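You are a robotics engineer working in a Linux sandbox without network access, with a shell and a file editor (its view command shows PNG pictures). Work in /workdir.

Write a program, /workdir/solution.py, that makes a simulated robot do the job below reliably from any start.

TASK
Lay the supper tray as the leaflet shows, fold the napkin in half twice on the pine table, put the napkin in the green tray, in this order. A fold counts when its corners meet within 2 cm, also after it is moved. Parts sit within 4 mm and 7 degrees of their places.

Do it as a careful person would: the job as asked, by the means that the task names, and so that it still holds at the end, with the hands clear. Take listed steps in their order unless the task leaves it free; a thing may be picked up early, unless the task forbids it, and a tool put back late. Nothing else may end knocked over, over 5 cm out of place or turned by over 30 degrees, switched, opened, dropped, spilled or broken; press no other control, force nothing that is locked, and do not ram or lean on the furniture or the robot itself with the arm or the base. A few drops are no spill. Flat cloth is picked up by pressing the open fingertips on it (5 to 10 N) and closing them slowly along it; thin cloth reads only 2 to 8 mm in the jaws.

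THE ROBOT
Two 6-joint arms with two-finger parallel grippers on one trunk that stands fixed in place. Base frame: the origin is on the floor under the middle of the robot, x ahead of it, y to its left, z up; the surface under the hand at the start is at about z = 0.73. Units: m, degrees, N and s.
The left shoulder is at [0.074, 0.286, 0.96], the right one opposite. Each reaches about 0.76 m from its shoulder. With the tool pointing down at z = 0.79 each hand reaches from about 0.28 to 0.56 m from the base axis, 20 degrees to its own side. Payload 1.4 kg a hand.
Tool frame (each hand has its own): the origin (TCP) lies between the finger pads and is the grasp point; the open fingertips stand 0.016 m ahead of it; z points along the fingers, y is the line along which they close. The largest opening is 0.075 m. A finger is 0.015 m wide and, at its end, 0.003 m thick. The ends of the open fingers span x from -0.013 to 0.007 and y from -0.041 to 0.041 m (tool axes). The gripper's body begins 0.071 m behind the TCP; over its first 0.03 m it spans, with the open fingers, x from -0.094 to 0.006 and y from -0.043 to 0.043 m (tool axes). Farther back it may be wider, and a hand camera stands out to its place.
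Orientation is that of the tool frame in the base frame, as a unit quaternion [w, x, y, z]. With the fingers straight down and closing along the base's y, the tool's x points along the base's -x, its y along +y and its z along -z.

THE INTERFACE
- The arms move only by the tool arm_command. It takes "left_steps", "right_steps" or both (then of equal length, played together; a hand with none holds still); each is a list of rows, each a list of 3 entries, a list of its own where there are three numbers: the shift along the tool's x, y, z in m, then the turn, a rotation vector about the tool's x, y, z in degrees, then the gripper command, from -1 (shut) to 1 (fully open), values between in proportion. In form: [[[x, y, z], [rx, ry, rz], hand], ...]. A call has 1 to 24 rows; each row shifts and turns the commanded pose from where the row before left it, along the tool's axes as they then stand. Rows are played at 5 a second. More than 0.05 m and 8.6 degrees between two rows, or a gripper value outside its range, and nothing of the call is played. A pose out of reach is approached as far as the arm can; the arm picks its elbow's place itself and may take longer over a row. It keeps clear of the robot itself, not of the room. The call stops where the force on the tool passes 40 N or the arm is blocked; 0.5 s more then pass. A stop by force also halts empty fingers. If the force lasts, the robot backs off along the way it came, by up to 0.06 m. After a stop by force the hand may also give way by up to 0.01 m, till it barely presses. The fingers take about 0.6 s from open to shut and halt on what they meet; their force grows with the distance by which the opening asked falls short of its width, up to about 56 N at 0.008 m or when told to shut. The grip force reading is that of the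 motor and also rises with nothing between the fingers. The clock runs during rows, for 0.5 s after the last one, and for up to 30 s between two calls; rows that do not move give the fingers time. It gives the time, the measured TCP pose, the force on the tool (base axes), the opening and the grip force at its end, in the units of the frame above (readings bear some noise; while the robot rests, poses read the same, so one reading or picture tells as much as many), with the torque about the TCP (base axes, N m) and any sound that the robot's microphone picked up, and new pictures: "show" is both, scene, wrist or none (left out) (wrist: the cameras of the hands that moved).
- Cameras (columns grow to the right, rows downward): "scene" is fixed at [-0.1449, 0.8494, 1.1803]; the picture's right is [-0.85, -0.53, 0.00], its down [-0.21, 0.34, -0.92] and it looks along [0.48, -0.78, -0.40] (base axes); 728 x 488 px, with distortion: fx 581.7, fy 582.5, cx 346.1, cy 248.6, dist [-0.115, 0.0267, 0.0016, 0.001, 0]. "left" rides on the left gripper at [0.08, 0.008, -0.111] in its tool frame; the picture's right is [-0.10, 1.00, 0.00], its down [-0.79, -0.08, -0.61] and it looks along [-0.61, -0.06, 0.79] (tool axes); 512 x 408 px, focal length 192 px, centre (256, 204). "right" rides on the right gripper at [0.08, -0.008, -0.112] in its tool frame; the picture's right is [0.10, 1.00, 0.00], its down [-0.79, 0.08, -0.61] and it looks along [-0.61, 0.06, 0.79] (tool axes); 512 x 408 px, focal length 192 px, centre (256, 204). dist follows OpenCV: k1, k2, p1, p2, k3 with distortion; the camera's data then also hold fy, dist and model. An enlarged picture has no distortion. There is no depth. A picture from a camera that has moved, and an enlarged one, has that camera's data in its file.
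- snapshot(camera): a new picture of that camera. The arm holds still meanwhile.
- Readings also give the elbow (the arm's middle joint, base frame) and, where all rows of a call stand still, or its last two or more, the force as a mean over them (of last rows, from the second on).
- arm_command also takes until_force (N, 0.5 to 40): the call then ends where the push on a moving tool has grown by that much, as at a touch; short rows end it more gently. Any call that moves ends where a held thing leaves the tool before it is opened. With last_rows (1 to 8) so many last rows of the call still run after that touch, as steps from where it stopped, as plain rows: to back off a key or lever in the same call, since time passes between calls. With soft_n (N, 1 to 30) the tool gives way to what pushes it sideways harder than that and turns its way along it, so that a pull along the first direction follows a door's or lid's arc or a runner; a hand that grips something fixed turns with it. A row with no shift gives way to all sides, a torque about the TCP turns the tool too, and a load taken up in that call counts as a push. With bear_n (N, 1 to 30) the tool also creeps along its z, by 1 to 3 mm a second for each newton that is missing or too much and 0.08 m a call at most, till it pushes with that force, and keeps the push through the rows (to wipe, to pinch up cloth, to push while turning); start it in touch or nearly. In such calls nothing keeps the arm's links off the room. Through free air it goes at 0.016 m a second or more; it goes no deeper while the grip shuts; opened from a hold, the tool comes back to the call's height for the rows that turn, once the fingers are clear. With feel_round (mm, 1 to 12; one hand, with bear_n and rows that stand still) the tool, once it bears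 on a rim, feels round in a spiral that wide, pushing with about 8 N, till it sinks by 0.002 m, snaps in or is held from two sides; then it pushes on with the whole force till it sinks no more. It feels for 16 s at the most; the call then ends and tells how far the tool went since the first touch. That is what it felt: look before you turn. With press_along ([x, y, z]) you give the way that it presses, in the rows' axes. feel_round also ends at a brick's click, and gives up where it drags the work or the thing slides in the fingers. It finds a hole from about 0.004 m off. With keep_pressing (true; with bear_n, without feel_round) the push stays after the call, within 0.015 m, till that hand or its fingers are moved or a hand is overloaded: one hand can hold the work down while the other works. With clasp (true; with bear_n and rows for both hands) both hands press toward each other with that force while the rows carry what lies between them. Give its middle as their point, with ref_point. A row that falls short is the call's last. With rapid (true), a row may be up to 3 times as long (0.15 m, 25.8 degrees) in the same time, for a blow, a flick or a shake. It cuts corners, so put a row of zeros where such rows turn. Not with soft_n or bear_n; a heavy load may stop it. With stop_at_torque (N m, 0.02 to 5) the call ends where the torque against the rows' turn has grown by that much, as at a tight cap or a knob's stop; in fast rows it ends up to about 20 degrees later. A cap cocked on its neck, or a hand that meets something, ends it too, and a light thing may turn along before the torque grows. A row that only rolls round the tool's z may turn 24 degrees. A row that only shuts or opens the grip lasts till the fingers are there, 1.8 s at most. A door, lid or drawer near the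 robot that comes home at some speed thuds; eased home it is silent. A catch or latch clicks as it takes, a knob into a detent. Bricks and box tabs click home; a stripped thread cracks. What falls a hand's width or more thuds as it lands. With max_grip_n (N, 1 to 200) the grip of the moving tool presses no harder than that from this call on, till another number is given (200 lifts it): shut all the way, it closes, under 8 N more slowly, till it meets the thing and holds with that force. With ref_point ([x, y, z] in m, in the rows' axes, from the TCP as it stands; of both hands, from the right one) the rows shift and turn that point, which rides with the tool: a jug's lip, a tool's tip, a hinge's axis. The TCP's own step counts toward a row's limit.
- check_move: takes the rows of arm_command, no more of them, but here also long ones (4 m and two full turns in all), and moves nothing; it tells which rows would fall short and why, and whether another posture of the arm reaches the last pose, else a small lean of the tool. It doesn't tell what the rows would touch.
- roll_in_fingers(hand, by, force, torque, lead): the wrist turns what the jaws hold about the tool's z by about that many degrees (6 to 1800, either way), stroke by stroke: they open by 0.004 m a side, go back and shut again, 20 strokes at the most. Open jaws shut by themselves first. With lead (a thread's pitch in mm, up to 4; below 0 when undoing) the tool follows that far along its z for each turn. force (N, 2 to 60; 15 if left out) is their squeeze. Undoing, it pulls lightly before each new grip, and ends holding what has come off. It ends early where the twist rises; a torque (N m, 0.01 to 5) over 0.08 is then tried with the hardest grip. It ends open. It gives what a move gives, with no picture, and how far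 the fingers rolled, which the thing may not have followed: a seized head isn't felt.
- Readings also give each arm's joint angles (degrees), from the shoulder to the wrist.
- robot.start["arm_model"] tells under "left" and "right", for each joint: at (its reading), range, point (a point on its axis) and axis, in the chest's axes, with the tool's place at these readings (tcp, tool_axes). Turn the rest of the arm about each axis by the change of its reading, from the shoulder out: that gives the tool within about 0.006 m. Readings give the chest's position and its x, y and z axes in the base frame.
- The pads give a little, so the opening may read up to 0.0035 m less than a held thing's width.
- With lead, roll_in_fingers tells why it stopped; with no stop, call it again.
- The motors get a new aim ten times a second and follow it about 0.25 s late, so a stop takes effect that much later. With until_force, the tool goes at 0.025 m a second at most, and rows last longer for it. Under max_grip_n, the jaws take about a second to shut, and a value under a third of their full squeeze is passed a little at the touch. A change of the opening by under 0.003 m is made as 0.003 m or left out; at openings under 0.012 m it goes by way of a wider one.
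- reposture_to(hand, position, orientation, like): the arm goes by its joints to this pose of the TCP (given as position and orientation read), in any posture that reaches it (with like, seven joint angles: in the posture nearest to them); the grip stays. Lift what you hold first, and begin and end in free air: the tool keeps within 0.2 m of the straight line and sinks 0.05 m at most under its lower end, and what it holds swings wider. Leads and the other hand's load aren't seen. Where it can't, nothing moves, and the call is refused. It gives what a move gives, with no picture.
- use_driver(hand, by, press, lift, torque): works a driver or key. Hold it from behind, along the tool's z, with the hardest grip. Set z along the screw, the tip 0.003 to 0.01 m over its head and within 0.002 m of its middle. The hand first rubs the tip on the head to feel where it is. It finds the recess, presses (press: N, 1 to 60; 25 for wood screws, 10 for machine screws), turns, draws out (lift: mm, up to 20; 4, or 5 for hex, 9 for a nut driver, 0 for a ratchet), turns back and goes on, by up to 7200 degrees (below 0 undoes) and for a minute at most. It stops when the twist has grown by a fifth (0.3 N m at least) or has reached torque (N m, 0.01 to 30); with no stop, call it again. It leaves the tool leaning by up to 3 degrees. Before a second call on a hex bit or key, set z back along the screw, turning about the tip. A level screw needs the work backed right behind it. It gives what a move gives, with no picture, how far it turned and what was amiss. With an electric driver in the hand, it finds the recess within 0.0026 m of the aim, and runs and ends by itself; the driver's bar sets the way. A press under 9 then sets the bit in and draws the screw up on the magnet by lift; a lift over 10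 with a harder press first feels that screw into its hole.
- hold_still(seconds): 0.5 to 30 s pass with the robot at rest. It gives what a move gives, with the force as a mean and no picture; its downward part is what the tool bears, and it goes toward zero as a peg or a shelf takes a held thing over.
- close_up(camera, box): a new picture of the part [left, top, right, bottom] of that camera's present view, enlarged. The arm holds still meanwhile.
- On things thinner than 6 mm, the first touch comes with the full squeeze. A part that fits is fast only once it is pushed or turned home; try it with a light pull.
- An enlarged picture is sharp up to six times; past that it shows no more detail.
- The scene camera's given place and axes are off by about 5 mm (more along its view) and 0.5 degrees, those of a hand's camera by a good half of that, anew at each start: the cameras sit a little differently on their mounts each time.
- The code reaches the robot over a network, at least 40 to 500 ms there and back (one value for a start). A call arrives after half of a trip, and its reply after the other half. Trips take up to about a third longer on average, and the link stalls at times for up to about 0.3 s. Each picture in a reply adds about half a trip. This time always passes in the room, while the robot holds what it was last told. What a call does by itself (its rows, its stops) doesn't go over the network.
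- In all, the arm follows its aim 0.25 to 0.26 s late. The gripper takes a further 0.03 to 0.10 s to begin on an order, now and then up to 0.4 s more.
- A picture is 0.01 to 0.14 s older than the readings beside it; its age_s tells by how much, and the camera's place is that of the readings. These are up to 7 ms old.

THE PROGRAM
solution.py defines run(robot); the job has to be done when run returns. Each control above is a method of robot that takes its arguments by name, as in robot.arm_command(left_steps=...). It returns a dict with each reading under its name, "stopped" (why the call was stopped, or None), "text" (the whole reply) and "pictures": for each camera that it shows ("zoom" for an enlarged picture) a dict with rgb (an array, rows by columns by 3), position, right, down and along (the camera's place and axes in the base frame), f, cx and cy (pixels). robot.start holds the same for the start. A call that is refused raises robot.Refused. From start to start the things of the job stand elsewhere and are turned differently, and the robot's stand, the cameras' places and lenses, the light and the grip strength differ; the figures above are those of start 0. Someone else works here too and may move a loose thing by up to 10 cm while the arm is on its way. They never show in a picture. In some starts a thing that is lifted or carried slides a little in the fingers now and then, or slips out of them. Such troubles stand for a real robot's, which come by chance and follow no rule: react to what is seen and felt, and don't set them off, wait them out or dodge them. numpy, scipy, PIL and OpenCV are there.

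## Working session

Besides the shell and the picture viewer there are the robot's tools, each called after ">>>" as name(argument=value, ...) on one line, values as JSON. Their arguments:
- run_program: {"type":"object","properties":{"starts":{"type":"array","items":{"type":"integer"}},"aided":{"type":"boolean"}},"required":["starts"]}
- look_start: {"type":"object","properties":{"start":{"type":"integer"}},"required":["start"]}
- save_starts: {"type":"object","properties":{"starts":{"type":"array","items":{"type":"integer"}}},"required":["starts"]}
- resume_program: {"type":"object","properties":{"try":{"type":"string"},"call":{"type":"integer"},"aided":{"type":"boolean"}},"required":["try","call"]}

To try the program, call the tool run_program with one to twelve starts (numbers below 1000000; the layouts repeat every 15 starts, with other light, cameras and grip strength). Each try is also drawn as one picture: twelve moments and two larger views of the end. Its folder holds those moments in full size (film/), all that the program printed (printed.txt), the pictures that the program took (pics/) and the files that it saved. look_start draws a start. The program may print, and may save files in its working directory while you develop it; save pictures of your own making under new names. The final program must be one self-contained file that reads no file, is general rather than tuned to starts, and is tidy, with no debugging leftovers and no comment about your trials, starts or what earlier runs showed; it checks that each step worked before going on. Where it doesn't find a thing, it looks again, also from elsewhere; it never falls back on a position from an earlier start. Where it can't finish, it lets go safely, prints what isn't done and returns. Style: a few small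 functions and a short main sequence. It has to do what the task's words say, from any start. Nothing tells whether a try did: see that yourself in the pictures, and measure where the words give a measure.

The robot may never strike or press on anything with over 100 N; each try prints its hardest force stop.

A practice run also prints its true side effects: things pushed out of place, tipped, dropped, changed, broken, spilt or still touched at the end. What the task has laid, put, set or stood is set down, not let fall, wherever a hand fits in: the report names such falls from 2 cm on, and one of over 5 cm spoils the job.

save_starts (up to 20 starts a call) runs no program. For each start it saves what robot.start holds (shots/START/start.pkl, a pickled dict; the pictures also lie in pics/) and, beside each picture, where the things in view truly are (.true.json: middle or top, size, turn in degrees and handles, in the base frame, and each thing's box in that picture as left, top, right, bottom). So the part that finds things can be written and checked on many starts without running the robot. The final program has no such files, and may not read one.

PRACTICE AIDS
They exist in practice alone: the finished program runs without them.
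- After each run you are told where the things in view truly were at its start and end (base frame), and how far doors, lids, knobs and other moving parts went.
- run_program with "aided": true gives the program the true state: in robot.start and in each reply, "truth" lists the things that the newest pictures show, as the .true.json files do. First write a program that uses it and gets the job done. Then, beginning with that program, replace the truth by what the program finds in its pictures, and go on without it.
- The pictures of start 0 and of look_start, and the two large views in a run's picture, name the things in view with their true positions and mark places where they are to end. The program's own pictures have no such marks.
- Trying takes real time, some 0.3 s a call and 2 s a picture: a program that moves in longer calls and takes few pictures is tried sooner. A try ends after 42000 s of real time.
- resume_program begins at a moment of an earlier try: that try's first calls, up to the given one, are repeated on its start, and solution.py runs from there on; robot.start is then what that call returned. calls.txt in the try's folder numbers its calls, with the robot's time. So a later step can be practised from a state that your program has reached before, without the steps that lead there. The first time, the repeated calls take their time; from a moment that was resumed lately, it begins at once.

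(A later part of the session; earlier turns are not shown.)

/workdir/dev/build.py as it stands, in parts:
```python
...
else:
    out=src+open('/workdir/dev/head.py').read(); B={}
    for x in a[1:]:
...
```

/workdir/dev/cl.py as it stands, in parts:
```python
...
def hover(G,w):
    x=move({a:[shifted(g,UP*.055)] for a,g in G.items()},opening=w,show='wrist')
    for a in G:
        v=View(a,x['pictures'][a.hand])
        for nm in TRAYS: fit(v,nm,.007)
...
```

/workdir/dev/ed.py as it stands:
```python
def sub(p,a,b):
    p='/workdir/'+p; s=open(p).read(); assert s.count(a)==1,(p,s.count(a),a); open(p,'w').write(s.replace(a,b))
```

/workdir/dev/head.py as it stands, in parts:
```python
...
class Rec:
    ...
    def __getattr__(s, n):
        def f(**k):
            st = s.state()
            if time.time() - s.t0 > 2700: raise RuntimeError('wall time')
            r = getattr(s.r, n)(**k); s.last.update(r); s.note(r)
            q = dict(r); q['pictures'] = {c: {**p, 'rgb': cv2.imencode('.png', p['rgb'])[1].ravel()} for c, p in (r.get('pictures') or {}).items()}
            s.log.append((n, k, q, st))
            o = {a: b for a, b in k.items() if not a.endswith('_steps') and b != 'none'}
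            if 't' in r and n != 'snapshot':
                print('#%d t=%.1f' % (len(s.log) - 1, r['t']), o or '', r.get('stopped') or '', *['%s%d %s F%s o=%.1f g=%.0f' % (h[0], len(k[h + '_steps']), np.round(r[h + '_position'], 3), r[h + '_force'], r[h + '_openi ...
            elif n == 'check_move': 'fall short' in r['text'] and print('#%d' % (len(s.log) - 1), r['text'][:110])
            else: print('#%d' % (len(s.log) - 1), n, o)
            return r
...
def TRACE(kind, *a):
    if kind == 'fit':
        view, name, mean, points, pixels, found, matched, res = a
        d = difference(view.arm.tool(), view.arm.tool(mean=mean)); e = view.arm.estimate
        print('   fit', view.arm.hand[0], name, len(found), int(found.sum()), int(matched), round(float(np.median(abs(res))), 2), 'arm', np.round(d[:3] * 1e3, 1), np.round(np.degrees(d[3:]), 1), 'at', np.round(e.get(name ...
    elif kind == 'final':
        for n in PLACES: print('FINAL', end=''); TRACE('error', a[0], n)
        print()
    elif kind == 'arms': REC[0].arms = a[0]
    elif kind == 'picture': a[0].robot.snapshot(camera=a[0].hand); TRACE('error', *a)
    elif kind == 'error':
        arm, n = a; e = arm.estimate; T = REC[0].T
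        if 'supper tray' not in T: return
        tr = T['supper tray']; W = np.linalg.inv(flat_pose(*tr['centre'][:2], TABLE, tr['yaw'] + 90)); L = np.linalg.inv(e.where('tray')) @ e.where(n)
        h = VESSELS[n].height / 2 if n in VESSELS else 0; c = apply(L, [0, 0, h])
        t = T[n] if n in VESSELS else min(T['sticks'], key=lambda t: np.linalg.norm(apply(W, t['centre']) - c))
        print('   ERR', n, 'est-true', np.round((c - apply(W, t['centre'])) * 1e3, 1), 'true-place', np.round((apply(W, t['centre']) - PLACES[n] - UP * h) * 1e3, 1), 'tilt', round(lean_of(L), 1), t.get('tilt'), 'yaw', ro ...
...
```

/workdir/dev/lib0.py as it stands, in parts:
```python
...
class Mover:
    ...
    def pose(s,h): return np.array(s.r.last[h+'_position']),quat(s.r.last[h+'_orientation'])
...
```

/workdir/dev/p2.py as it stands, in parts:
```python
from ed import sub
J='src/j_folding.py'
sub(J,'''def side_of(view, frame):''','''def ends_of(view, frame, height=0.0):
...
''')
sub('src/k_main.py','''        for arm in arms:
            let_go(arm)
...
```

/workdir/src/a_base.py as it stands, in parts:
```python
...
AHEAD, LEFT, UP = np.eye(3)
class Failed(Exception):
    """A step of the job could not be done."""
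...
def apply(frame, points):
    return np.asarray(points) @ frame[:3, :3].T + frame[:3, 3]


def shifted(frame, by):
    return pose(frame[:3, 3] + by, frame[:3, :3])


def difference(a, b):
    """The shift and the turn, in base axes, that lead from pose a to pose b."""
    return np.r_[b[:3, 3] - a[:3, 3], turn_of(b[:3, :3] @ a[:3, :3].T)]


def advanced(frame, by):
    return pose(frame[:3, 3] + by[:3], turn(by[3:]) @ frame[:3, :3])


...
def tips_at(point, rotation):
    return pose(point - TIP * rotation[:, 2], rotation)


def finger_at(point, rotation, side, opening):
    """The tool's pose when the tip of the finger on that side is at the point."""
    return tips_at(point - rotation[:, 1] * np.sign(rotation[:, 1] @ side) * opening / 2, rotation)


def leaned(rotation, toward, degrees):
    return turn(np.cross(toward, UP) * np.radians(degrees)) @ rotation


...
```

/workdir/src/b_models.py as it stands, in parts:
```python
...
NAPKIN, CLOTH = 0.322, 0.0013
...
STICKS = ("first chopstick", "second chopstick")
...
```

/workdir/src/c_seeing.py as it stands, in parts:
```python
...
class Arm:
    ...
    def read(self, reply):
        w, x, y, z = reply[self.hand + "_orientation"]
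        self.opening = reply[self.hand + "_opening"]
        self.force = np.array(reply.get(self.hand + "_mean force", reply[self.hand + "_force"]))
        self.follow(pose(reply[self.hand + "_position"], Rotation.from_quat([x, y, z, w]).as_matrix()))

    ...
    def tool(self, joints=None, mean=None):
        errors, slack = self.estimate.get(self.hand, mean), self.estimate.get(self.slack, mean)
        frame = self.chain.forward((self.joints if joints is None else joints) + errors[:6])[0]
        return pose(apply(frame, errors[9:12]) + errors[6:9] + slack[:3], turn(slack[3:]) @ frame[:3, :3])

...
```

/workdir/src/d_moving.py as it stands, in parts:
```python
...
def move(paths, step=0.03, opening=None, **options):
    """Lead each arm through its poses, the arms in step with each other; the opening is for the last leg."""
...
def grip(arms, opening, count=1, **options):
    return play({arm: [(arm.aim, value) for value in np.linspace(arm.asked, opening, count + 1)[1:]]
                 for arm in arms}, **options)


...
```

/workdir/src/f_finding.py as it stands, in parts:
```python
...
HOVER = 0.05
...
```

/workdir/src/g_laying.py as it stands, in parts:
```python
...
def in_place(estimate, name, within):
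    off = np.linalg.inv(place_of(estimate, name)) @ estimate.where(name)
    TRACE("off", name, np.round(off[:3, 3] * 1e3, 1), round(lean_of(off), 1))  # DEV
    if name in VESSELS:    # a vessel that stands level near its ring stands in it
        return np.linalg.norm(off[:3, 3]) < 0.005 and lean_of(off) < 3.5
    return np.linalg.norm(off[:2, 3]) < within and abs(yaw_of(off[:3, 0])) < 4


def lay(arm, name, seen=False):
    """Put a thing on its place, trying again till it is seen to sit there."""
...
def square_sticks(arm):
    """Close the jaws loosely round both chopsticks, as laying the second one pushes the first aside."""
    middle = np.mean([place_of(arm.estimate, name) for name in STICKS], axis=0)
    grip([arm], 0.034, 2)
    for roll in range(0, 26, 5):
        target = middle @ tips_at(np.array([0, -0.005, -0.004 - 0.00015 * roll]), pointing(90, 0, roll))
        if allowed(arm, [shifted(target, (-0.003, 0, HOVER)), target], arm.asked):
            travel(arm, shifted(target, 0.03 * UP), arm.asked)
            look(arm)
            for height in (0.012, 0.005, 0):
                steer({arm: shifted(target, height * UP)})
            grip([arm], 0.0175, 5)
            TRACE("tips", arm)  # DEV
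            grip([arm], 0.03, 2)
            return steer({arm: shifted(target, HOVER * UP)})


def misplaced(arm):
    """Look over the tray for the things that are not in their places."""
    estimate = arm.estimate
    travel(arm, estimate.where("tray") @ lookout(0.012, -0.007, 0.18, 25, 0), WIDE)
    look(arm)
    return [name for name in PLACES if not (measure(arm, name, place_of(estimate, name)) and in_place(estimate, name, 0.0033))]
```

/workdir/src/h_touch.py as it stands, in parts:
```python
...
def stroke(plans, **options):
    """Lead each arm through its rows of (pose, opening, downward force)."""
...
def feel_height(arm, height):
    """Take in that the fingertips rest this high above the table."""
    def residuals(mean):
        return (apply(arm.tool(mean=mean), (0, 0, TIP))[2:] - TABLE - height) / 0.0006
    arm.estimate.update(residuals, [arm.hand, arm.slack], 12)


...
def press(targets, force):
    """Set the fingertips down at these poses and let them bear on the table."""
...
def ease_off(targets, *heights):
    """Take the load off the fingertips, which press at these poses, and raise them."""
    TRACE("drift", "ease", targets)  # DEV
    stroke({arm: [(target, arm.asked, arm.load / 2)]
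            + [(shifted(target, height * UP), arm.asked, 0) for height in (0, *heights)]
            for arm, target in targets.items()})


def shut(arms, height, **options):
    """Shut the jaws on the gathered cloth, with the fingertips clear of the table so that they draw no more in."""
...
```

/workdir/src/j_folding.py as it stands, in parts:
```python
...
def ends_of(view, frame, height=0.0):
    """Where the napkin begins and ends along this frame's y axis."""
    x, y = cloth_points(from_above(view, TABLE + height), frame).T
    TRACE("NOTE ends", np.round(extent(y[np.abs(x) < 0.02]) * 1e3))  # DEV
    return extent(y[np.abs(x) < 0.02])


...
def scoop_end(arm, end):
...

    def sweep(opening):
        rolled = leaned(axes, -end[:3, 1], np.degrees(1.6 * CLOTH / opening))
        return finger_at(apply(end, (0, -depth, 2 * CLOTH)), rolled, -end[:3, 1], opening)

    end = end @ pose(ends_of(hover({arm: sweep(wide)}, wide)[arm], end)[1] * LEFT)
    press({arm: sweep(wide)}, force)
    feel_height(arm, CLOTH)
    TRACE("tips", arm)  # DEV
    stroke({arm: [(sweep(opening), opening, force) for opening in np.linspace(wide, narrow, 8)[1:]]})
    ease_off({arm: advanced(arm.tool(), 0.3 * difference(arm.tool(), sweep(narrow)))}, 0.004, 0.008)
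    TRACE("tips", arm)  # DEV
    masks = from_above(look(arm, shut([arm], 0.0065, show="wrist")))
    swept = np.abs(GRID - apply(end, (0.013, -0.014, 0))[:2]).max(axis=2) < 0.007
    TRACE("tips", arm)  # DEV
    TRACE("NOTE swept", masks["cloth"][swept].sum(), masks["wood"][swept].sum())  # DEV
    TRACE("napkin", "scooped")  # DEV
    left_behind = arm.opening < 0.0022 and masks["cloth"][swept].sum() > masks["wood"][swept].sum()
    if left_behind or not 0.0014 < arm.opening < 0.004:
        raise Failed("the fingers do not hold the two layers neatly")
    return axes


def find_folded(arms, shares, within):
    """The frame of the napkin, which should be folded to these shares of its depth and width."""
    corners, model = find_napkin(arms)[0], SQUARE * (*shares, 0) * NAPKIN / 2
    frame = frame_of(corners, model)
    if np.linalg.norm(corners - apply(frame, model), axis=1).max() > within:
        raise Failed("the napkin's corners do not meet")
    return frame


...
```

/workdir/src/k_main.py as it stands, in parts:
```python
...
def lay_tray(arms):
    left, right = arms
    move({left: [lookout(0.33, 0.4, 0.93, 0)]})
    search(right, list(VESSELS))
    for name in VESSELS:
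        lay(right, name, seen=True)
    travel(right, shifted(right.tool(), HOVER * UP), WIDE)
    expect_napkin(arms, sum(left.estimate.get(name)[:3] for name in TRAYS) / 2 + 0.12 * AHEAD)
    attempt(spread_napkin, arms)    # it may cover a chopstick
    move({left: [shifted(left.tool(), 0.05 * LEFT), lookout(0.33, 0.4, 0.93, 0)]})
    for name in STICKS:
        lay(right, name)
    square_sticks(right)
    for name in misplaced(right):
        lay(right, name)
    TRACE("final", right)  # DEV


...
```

```bash
cd /workdir/dev; cat > p6.py <<'EOF'
from ed import sub
f='src/j_folding.py'
s=open('/workdir/'+f).read()
a=s.index("    def sweep(opening):"); b=s.index("def find_folded")
s=s[:a]+'''    def sweep(opening):
        rolled = leaned(axes, -end[:3, 1], np.degrees(step / opening))
        return finger_at(apply(end, (0, -depth, 2 * CLOTH)), rolled, -end[:3, 1], opening)

    # A thin hold means that the cloth slid away under the inner finger, so that finger is then set lower.
    for step, thinnest in ((0.002, 0.00205), (0.001, 0.0018), (0.0014, 0.0014)):
        end = end @ pose(ends_of(hover({arm: sweep(wide)}, wide)[arm], end)[1] * LEFT)
        press({arm: sweep(wide)}, force)
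        feel_height(arm, CLOTH)
        TRACE("tips", arm)  # DEV
        stroke({arm: [(sweep(opening), opening, force) for opening in np.linspace(wide, narrow, 8)[1:]]})
        ease_off({arm: advanced(arm.tool(), 0.3 * difference(arm.tool(), sweep(narrow)))}, 0.004, 0.008)
        TRACE("tips", arm)  # DEV
        shut([arm], 0.007)
        TRACE("tips", arm)  # DEV
        TRACE("picture0", arm)  # DEV
        TRACE("napkin", "scooped")  # DEV
        if thinnest < arm.opening < 0.004:
            return axes
        grip([arm], narrow, 2)
        move({arm: [shifted(arm.tool(), HOVER * UP)]}, step=0.012)
    raise Failed("the fingers do not hold the two layers neatly")


'''+s[b:]
open('/workdir/'+f,'w').write(s)
sub('src/g_laying.py',"tips_at(np.array([0, -0.005, -0.004 - 0.00015 * roll])","tips_at(np.array([0.0006, -0.005, -0.004 - 0.00015 * roll])")
sub('src/g_laying.py',"def misplaced(arm):","def misplaced(arm, within):")
sub('src/g_laying.py',"in_place(estimate, name, 0.0033))]","in_place(estimate, name, within))]")
sub('src/k_main.py','''    for name in STICKS:
        lay(right, name)
    square_sticks(right)
    for name in misplaced(right):
        lay(right, name)
    TRACE("final", right)  # DEV
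''','''    wrong = STICKS
    for within in (0.003, 0.003, 0.0035, 0.004):
        for name in wrong:
            lay(right, name)
        square_sticks(right)
        wrong = misplaced(right, within)
        TRACE("final", right)  # DEV
        if not wrong:
            return
    print(f"Perhaps not in place: {', '.join(wrong)}")
''')
sub('dev/head.py',"cv2.imencode('.png', p['rgb'])[1].ravel()","cv2.imencode('.jpg', p['rgb'], [cv2.IMWRITE_JPEG_QUALITY, 94, cv2.IMWRITE_JPEG_SAMPLING_FACTOR, cv2.IMWRITE_JPEG_SAMPLING_FACTOR_444])[1].ravel()")
sub('dev/head.py',"    elif kind == 'arms':","    elif kind == 'picture0': a[0].robot.snapshot(camera=a[0].hand)\n    elif kind == 'arms':")
EOF
python3 p6.py; python3 -c "
import cv2,numpy as np
im=cv2.imread('/workdir/start0/pics/000_right.png'); print(cv2.__version__,len(cv2.imencode('.jpg',im,[cv2.IMWRITE_JPEG_QUALITY, 94, cv2.IMWRITE_JPEG_SAMPLING_FACTOR, cv2.IMWRITE_JPEG_SAMPLING_FACTOR_444])[1]),len(cv2.imencode('.png',im)[1]))"; cat ../src/f_finding.py; sed -n 110,300p ../src/c_seeing.py
```

```text
4.12.0 95132 288837
# ---------------------------------------------------------------- finding a way

HOVER = 0.05
CLEAR = TABLE + 0.11    # a hand at this height passes over all that stands on the table


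@functools.cache
def hand_points(opening):
    """Points all over the hand, in the tool's frame."""
    return np.concatenate([np.linspace(a, b, 5) for piece in gripper_pieces(opening) + WRIST
                           for a, b in itertools.combinations(np.array(piece), 2)])


def box_gaps(estimate, points, names):
    """How far each point stays from the nearest of these boxes."""
    gaps = np.ones(len(points))
    for name in estimate.slots.keys() & names:
        local, box = apply(np.linalg.inv(estimate.where(name)), points), BOXES[name]
        beside = (np.abs(local[:, :2] - np.outer(local[:, 2], (box.slope, 0))) - box.half).max(axis=1)
        gaps = np.minimum(gaps, np.maximum(beside, local[:, 2] - box.height))
    return gaps


def clearance(estimate, points, but=None):
    """How far the points stay from the wall, the leaflet and the vessels."""
    gaps = [points[:, 1].min() - estimate.get("wall")[0], box_gaps(estimate, points, ["leaflet"]).min()]
    for name in VESSELS.keys() & estimate.slots.keys() - {but}:
        x, y, z = (points - estimate.get(name)[:3]).T
        gaps.append(np.maximum(np.hypot(x, y) - VESSELS[name].radius, z - VESSELS[name].height).min())
    return min(gaps)


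def plan_way(arm, begin, end, points, heights, load=None):
    """The lowest, and then the straightest, way on which these points of the tool pass the other things."""
    def gap(frame):
        return clearance(arm.estimate, apply(frame, points), load)

    way = (end - begin)[:3, 3]
    halfway = arm.tool((arm.joints_for(begin)[0] + arm.joints_for(end)[0]) / 2)[:3, :3]
    asides = sorted(np.arange(-6, 7) * 0.02, key=abs)
    usable = functools.cache(lambda up: allowed(arm, [shifted(frame, up * UP) for frame in (begin, end)], arm.opening))
    for height, aside, share in itertools.product(heights, asides, (0.5, 0.25, 0.75)):
        if aside and not usable(height):
            continue
        bend = pose(begin[:3, 3] + share * way + aside * unit(np.cross(UP, way)), halfway)
        if load:
            bend[:3, :3] = advanced(begin, share * difference(begin, end))[:3, :3]
        path = [shifted(frame, height * UP) for frame in (begin, bend, end)]
        needed = min(0.012, gap(path[0]) - 0.002, gap(path[2]) - 0.002)
        if all(gap(advanced(a, part * difference(a, b))) > needed for a, b in zip(path, path[1:])
               for part in np.linspace(0, 1, 9)) and allowed(arm, path, arm.opening):
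            TRACE("way", height, share, round(aside, 2), round(needed, 3))  # DEV
            return path
    raise Failed("there is no free way for the hand")


def travel(arm, target, opening):
    """Take the empty hand up, across and down to a pose."""
    begin, end = (shifted(frame, max(0, CLEAR - frame[2, 3]) * UP) for frame in (arm.tool(), target))
    path = plan_way(arm, begin, end, hand_points(max(opening, arm.opening)), (0, -0.02, -0.035))
    move({arm: path + [target] * (not np.allclose(path[-1], target))}, opening=opening)


def overlook(arm, point, distance=0.32):
    """A pose from which the hand's camera has the point in the middle of its free view."""
    yaw = yaw_of(point - arm.chain.points[0])
    sight = arm.mount[:3, 3] + distance * np.array([-0.2, 0, 0.98])
    targets = [pose(point - pointing(yaw, tilt) @ sight, pointing(yaw, tilt)) for tilt in range(-10, 46, 5)]
    return max(targets, key=lambda target: min(arm.room(target), 25))


# ---------------------------------------------------------------- finding the tableware

# How uncertain the place and the turn of a thing are.
STANDING = [0.02, 0.02, 0.0005, 0.01, 0.01, 1e-4]
PERCHED = [0.01, 0.01, 0.003, 0.08, 0.08, 1e-4]
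LYING = [0.02, 0.02, 0.001, 0.015, 1e-4, 0.1]
HELD = [0.003, 0.003, 0.003, 0.03, 0.03, 0.03]
# Places to look at, in the tray's frame.
SEARCHED = [(0.17, 0, 0), (0.29, 0, 0), (0, 0.27, 0), (0, 0.38, 0), (0.2, 0.15, 0), (0, 0.15, 0), (0, 0, 0)]


def place_of(estimate, name):
    return estimate.where("tray") @ pose(PLACES[name])


def spot_vessel(view, name):
    """The place with the best round rim of the right size and colour."""
    vessel = VESSELS[name]
    masks = from_above(view, TABLE + vessel.height)
    dx, dy = np.gradient(cv2.GaussianBlur(np.log(masks["rgb"] + 10), (0, 0), 0.8), axis=(0, 1))
    grain = np.sum((dx + 1j * dy) ** 2, axis=2) / (np.sum(dx ** 2 + dy ** 2, axis=2) + 0.003) * masks["seen"]
    cells = np.add.outer(np.arange(-30, 31), 1j * np.arange(-30, 31)) * CELL
    ring = np.exp(-((np.abs(cells) - vessel.radius) / CELL) ** 2)
    roundness = signal.fftconvolve(grain, ring * np.exp(-2j * np.angle(cells)) / ring.sum(), "same").real
    colour, napkin = (cv2.GaussianBlur(np.float32(masks[key]), (0, 0), 0.7 * vessel.radius / CELL)
                      for key in (vessel.colour, "blue"))
    reached = np.linalg.norm(GRID - view.arm.chain.points[0, :2], axis=2) < 0.72
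    score = roundness * np.minimum(colour / (0.1 if vessel.colour == "navy" else 0.3), 1) * (napkin < 0.2) * reached
    cell = np.unravel_index(score.argmax(), score.shape)
    TRACE("spot", name, round(score[cell], 2), round(colour[cell], 2), GRID[cell])  # DEV
    return flat_pose(*GRID[cell]) if score[cell] > 0.35 else None


def spot_stick(view, name):
    """The pose of the best pale line, other than the one that the other chopstick makes."""
    estimate, height = view.arm.estimate, TABLE + STAND_TOP + STICK_THICK / 2
    masks = from_above(view, height)
    pale = np.log(masks["rgb"].min(axis=2) + 10)
    ridge = masks["seen"] & (cv2.morphologyEx(pale, cv2.MORPH_TOPHAT, np.ones((7, 7))) > 0.16)
    ridge &= ~ndimage.binary_closing(masks["blue"], iterations=5)
    for other in set(STICKS) & estimate.slots.keys() - {name}:
        local = np.abs((GRID - estimate.get(other)[:2]) @ estimate.where(other)[:2, :2])
        ridge &= (local[..., 0] > 0.007) | (local[..., 1] > STICK_HALF + 0.01)
    ground = masks["wood"] | masks["brown"] | masks["red"] | masks["blue"]
    score, x, y, yaw = best_match(ridge, ground, masks["seen"], [rectangle(0.002, STICK_HALF)], range(-50, 51, 2))
    TRACE("spot", name, np.round([score, x, y, yaw], 3))  # DEV
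    if score < 0.3:
        return None
    across, along = np.meshgrid(np.arange(-5, 6) * CELL, np.arange(-70, 71) * CELL)
    band = apply(flat_pose(x, y, height, yaw), np.dstack([across, along, 0 * along]))
    ridge, brown, red, seen = (sample(mask, (band[..., 1::-1] - GRID[0, 0, ::-1]) / CELL) > 0.5
                               for mask in (ridge, masks["brown"], masks["red"], masks["seen"]))
    # The thick end is where the line begins; what shows beside the line tells what it lies on.
    end = 8 + np.correlate(ridge[:, 4:7].any(axis=1), np.r_[np.full(8, -2.0), np.ones(24)])[:70].argmax()
    if not seen[end - 4, 5]:
        return None
    rails = brown[end:end + 52].any() and brown[end + 52:end + 105].any()
    support = REST_TOP if red[end:].mean() > 0.2 else STAND_TOP if rails else 0
    end = view.on_plane(view.pixels(band[end, 5:6]), TABLE + support + STICK_THICK / 2)[0]
    return flat_pose(*end, yaw) @ pose((0, STICK_HALF, 0))


def look(arm, reply=None):
    """The reply's picture, or else a new one; the trays in it tell the arm's present errors."""
    view = View(arm, reply["pictures"][arm.hand]) if reply else glance(arm)
    view.trays = [name for name in TRAYS if fit(view, name, 0.007, 0.45)]
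    return view


def measure(arm, name, frame):
    """Find a thing close to where it is expected, in an enlarged picture; in the fingers it may have slid down."""
    estimate = arm.estimate
    view = glance(arm, np.concatenate([apply(frame, BODIES[name] + margin) for margin in circle(0.018, 4)]))
    outlines = STICK_OUTLINES if name in STICKS else [held_edges(name) if holding(arm) else EDGES[name]]
    if holding(arm):
        sigma, guesses = HELD, [(0.004, 0), (0.008, 0), (0.008, -0.01 * UP)]
    elif name in STICKS:
        sigma, guesses = LYING, [(0.006, along * frame[:3, 1]) for along in (0, 0.008, -0.008, 0.016)]
    else:
        on_tray = box_gaps(estimate, frame[None, :3, 3], ["tray"])[0] < 0.02
        sigma, guesses = PERCHED if on_tray else STANDING, [(0.008, 0), (0.004, 0)]
    for (reach, offset), edges in itertools.product(guesses, outlines):
        estimate.put(name, shifted(frame, offset), sigma)
        if name in VESSELS and fit(view, name, reach, 0.77, edges=edges):
            return True
        if (name in STICKS and fit(view, name, reach, 0.75, edges=edges + 4 * edges[2:3])
                and fit(view, name, 0.002, edges=4 * edges[2:3])):
            return True
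    estimate.put(name, frame, sigma)
    return False


def find(view, name):
    """Search the whole view for a piece of tableware."""
    frame = (spot_vessel if name in VESSELS else spot_stick)(view, name)
    return frame is not None and measure(view.arm, name, frame)


def search(arm, names):
    """Look where the things were seen last, and then from elsewhere, till they are found."""
    estimate, missing = arm.estimate, list(names)
    tray = estimate.where("tray")
    points = [estimate.get(name)[:3] - 0.04 * LEFT * (name not in VESSELS)
              for name in names + ["stand"] * (names[0] in STICKS) if name in estimate.slots]
    for x, y, _ in points + list(apply(tray, SEARCHED if names[0] in VESSELS else SEARCHED[2:])):
        travel(arm, overlook(arm, np.array([max(x, 0.28), max(y, tray[1, 3] - 0.03), TABLE])), WIDE)
        view = look(arm)
        missing = [name for name in missing if not find(view, name)]
        if not missing:
            return
    raise Failed(f"the {missing[0]} was not found")


    """A picture from a hand's camera. It is to be used before that hand moves on."""

    def __init__(self, arm, picture):
        arm.follow(camera_reading(picture) @ np.linalg.inv(arm.mount))
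        self.arm, self.f, self.centre = arm, picture["f"], np.array([picture["cx"], picture["cy"]]) - 0.5
        self.rgb = cv2.GaussianBlur(picture["rgb"] * arm.gains, (0, 0), 0.7)

    def camera(self, mean=None):
        return self.arm.tool(mean=mean) @ self.arm.camera_in_tool(mean)

    def pixels(self, points, camera=None):
        local = apply(np.linalg.inv(self.camera() if camera is None else camera), points)
        return self.f * local[..., :2] / np.maximum(local[..., 2:], 1e-3) + self.centre

    def on_plane(self, pixels, z):
        camera = self.camera()
        rays = np.c_[(pixels - self.centre) / self.f, np.ones(len(pixels))] @ camera[:3, :3].T
        return camera[:3, 3] + rays * (z - camera[2, 3]) / np.minimum(rays[:, 2:], -1e-3)

    def open_pixels(self):
        """1 where the hand's own gripper doesn't hide the room."""
        mask = np.ones(self.rgb.shape[:2], np.float32)
        for piece in gripper_pieces(self.arm.opening):
            outline = cv2.convexHull(np.int32(self.pixels(piece, self.arm.camera_in_tool()).round()))
            cv2.fillConvexPoly(mask, outline, 0)
            cv2.polylines(mask, [outline], True, 0, int(self.f / 50))
        return mask

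    def colours(self):
        """Masks of the colours that tell the things apart."""
        warm, tint = hues(self.rgb)
        lit = self.rgb.max(axis=2) > 30
        woody = lit & (np.abs(tint) < 0.13) & (warm > 0.25)
        wood = np.median(warm[woody]) if woody.mean() > 0.05 else PINE_WARMTH
        blue = ndimage.binary_opening(lit & (warm < wood - 0.52) & (tint < -0.16))
        return {
            "red": lit & (tint > 0.25),
            "brown": (tint > 0.14) & (warm > 0.1),
            "green": lit & (tint < -0.16) & (warm > -0.04),
            "blue": blue,
            "cloth": lit & (warm < wood - 0.45) & (self.rgb[..., 2] > 1.18 * self.rgb[..., 0]),
            "navy": (warm < wood - 0.48) & ~ndimage.binary_dilation(blue, iterations=4),
            "wood": woody & (warm > wood - 0.14),
            "white": (np.abs(tint) < 0.1) & (warm > -0.1) & (warm < wood - 0.2) & (self.rgb[..., 1] > 70),
        }


def sample(image, pixels):
    pixels = np.float32(np.clip(pixels, -9999, 9999))
    return cv2.remap(np.float32(image), pixels[..., 0], pixels[..., 1], cv2.INTER_LINEAR)


def find_edge(view, edge, camera, reach, clear):
    """Search across an edge for its step in colour: its points in view, their pixels, normals, success.

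    The camera's pose is given in the frame of the thing.
    """
    points, directions, shown = edge.seen_from(camera)
    pixels, rows = view.pixels(points, camera), np.arange(len(points))
    along = unit(view.pixels(points + 1e-4 * directions, camera) - pixels)
    normals = along[:, ::-1] * [-1, 1]
    scale = view.f / np.linalg.norm(points - camera[:3, 3], axis=1)
    offsets = np.outer(np.maximum(reach * scale, 2.5), np.linspace(-1.25, 1.25, 51))
    lines = pixels[:, None] + offsets[..., None] * normals[:, None]
    profile = np.mean([sample(view.rgb, lines + aside * along[:, None]) for aside in (-1.5, 0, 1.5)], axis=0)
    spacing = np.median(offsets[:, 1] - offsets[:, 0])
    blur = max(1.0, 0.8 / spacing)
    drop = -ndimage.gaussian_filter1d(CONTRAST[edge.colour](*np.moveaxis(profile, -1, 0)), blur, order=1)
    drop *= 2.5 * blur / (profile.mean(axis=(1, 2))[:, None] + 20)
    merit = drop * np.exp(-np.linspace(-1, 1, 51) ** 2)
    peaks = (merit == ndimage.maximum_filter1d(merit, 5)) & (drop > 0.04)
    best = 5 + np.argmax((merit * peaks)[:, 5:-5], axis=1)
    found = peaks[rows, best]
    free = sample(clear, lines) > 0.99
    seen = free[:, 20:31].all(axis=1) & shown
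    found &= free[rows, best - 4] & free[rows, best + 4]
    return [a[seen] for a in (points, lines[rows, best], normals / np.hypot(1, 0.0008 * scale)[:, None], found)]


def unhidden(view, name):
    """1 where neither the gripper nor a vessel hides this thing."""
    estimate, clear = view.arm.estimate, view.open_pixels()

    def distance(thing):
        return np.linalg.norm(estimate.get(thing)[:2] - view.camera()[:2, 3])

    for other in VESSELS.keys() & estimate.slots.keys() - {name}:
        outline = view.pixels(apply(estimate.where(other), BODIES[other]))
        if np.abs(outline).max() < 1e4 and (name not in VESSELS or distance(other) < distance(name) + 0.03):
            cv2.fillConvexPoly(clear, cv2.convexHull(np.int32(outline)), 0)
    return clear


def fit(view, name, reach=0.005, least=0.55, mean=None, edges=None):
    """Lay a thing's edges on the picture; if enough of them match, update its pose and the arm's errors."""
    estimate, clear = view.arm.estimate, unhidden(view, name)
    mean = estimate.mean if mean is None else mean

    def residuals(values):
        expected = view.pixels(apply(estimate.where(name, values), points[found]), view.camera(values))
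        return np.sum((expected - pixels[found]) * normals[found], axis=1)

    for width in [*np.geomspace(reach, 0.0015, 2 + int(reach / 0.004)), 0.0015]:
        camera = np.linalg.inv(estimate.where(name, mean)) @ view.camera(mean)
        parts = [find_edge(view, edge, camera, width, clear) for edge in edges or EDGES[name]]
        points, pixels, normals, found = map(np.concatenate, zip(*parts))
        if found.sum() < 12:
            return False
        mean, cov = estimate.solve(residuals, [view.arm.hand, view.arm.slack, name], mean, max(0.8, width / 0.003))
    matched = np.sum(np.abs(residuals(mean)) < 1.0)
    TRACE("fit", view, name, mean, points, pixels, found, matched, residuals(mean))  # DEV
    if matched < max(12, least * len(found)):
        return False
    estimate.mean, estimate.cov = mean, cov
    return True


def fit_fingers(view):
    """Correct the camera's place on the hand by where the ends of the open fingers show."""
    arm = view.arm
    ends = [(FINGER_END + [0, arm.opening / 2, 0]) * [1, side, 1] for side in (1, -1)]
    slopes = np.gradient(cv2.GaussianBlur(np.log(view.rgb + 10), (0, 0), view.f / 400), axis=(1, 0))
    shifts = np.array(list(itertools.product(np.linspace(-0.07, 0.07, 85) * view.f, repeat=2)))
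    seen = []
    for end in ends:
        corners = view.pixels(end, arm.camera_in_tool())
        outline = np.concatenate([np.linspace(a, b, count, endpoint=False)
                                  for a, b, count in zip(corners, corners[1:], (24, 4, 12, 12))])
        along, lines = unit(np.diff(outline, axis=0)), outline[:-1] + shifts[:, None]
        step = sample(slopes[0], lines) * along[:, 1:] - sample(slopes[1], lines) * along[:, :1]
        seen.append(corners[2] + shifts[np.sqrt(np.linalg.norm(step, axis=2)).sum(axis=1).argmax()])

    def residuals(mean):
        expected = view.pixels([end[2] for end in ends], arm.camera_in_tool(mean))
        return np.ravel(expected - seen) / (0.003 * view.f)

    arm.estimate.update(residuals, [arm.hand], 6)
    TRACE("fingers", np.round(residuals(arm.estimate.mean), 1))  # DEV


# The table seen from above, as a grid of cells.
CELL = 0.002
GRID = np.stack(np.meshgrid(np.arange(0.1, 0.9, CELL), np.arange(-0.7, 0.6, CELL), indexing="ij"), axis=-1)


def from_above(view, z=TABLE):
    """The colour masks laid on the level plane at z; under "seen", where the view reaches."""
    pixels = view.pixels(np.dstack([GRID, np.full(GRID.shape[:2], z)]))
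    seen = sample(view.open_pixels(), pixels) > 0.99
    masks = {name: seen & (sample(mask, pixels) > 0.5) for name, mask in view.colours().items()}
    masks["cloth"] &= sample(cv2.erode(unhidden(view, "napkin"), None), pixels) > 0.99
    return {"seen": seen, "rgb": sample(view.rgb, pixels), **masks}


def stencil(outlines, yaw, margin):
    """Grid masks of some convex outlines turned by yaw, and of a band round them."""
    size = int((np.linalg.norm(np.concatenate(outlines), axis=1).max() + margin) / CELL) + 2
    inside = np.zeros((2 * size + 1, 2 * size + 1), np.uint8)
    for outline in outlines:
        cells = outline[:, :2] @ flat_pose(0, 0, 0, yaw)[:2, :2].T / CELL + size
        cv2.fillConvexPoly(inside, np.int32(cells[:, ::-1].round()), 1)
    distance = cv2.distanceTransform(1 - inside, cv2.DIST_L2, 3) * CELL
    return np.float32(inside), np.float32((distance > 0.4 * margin) & (distance < margin))


def best_match(mask, around, seen, outlines, yaws=(0,), margin=0.02):
    """Where the outlines are filled by one mask and surrounded by the other: (score, x, y, yaw)."""
    def share(image, kernel):
        total, visible = (cv2.filter2D(np.float32(a), -1, kernel, borderType=cv2.BORDER_CONSTANT)
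                          for a in (image & seen, seen))
        return total / np.maximum(visible, 0.6 * kernel.sum())

    matches = []
    for yaw in yaws:
        inside, band = stencil(outlines, yaw, margin)
        score = share(mask, inside) * share(around, band)
        score = cv2.GaussianBlur(score, (0, 0), 2)
        cell = np.unravel_index(score.argmax(), score.shape)
        matches.append((score[cell], *GRID[cell], yaw))
    return max(matches)
```

```bash
cd /workdir/dev; cat > p7.py <<'EOF'
from ed import sub
sub('src/g_laying.py',"def misplaced(arm, within):","def misplaced(arm):")
sub('src/g_laying.py',"in_place(estimate, name, within))]","in_place(estimate, name, 0.003))]")
s=open('/workdir/src/k_main.py').read(); a=s.index("    wrong = STICKS"); b=s.index("\n\ndef run")
s=s[:a]+'''    for name in STICKS:
        lay(right, name)
    for _ in range(3):
        square_sticks(right)
        wrong = misplaced(right)
        for name in wrong:
            lay(right, name)
        TRACE("final", right)  # DEV
        if not wrong:
            break
'''+s[b:]
open('/workdir/src/k_main.py','w').write(s)
EOF
python3 p7.py; cd ..; python3 dev/build.py; cp -r src dev/src_036; python3 -m pyflakes solution.py 2>/dev/null | head
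```

```text
1839 lines
```

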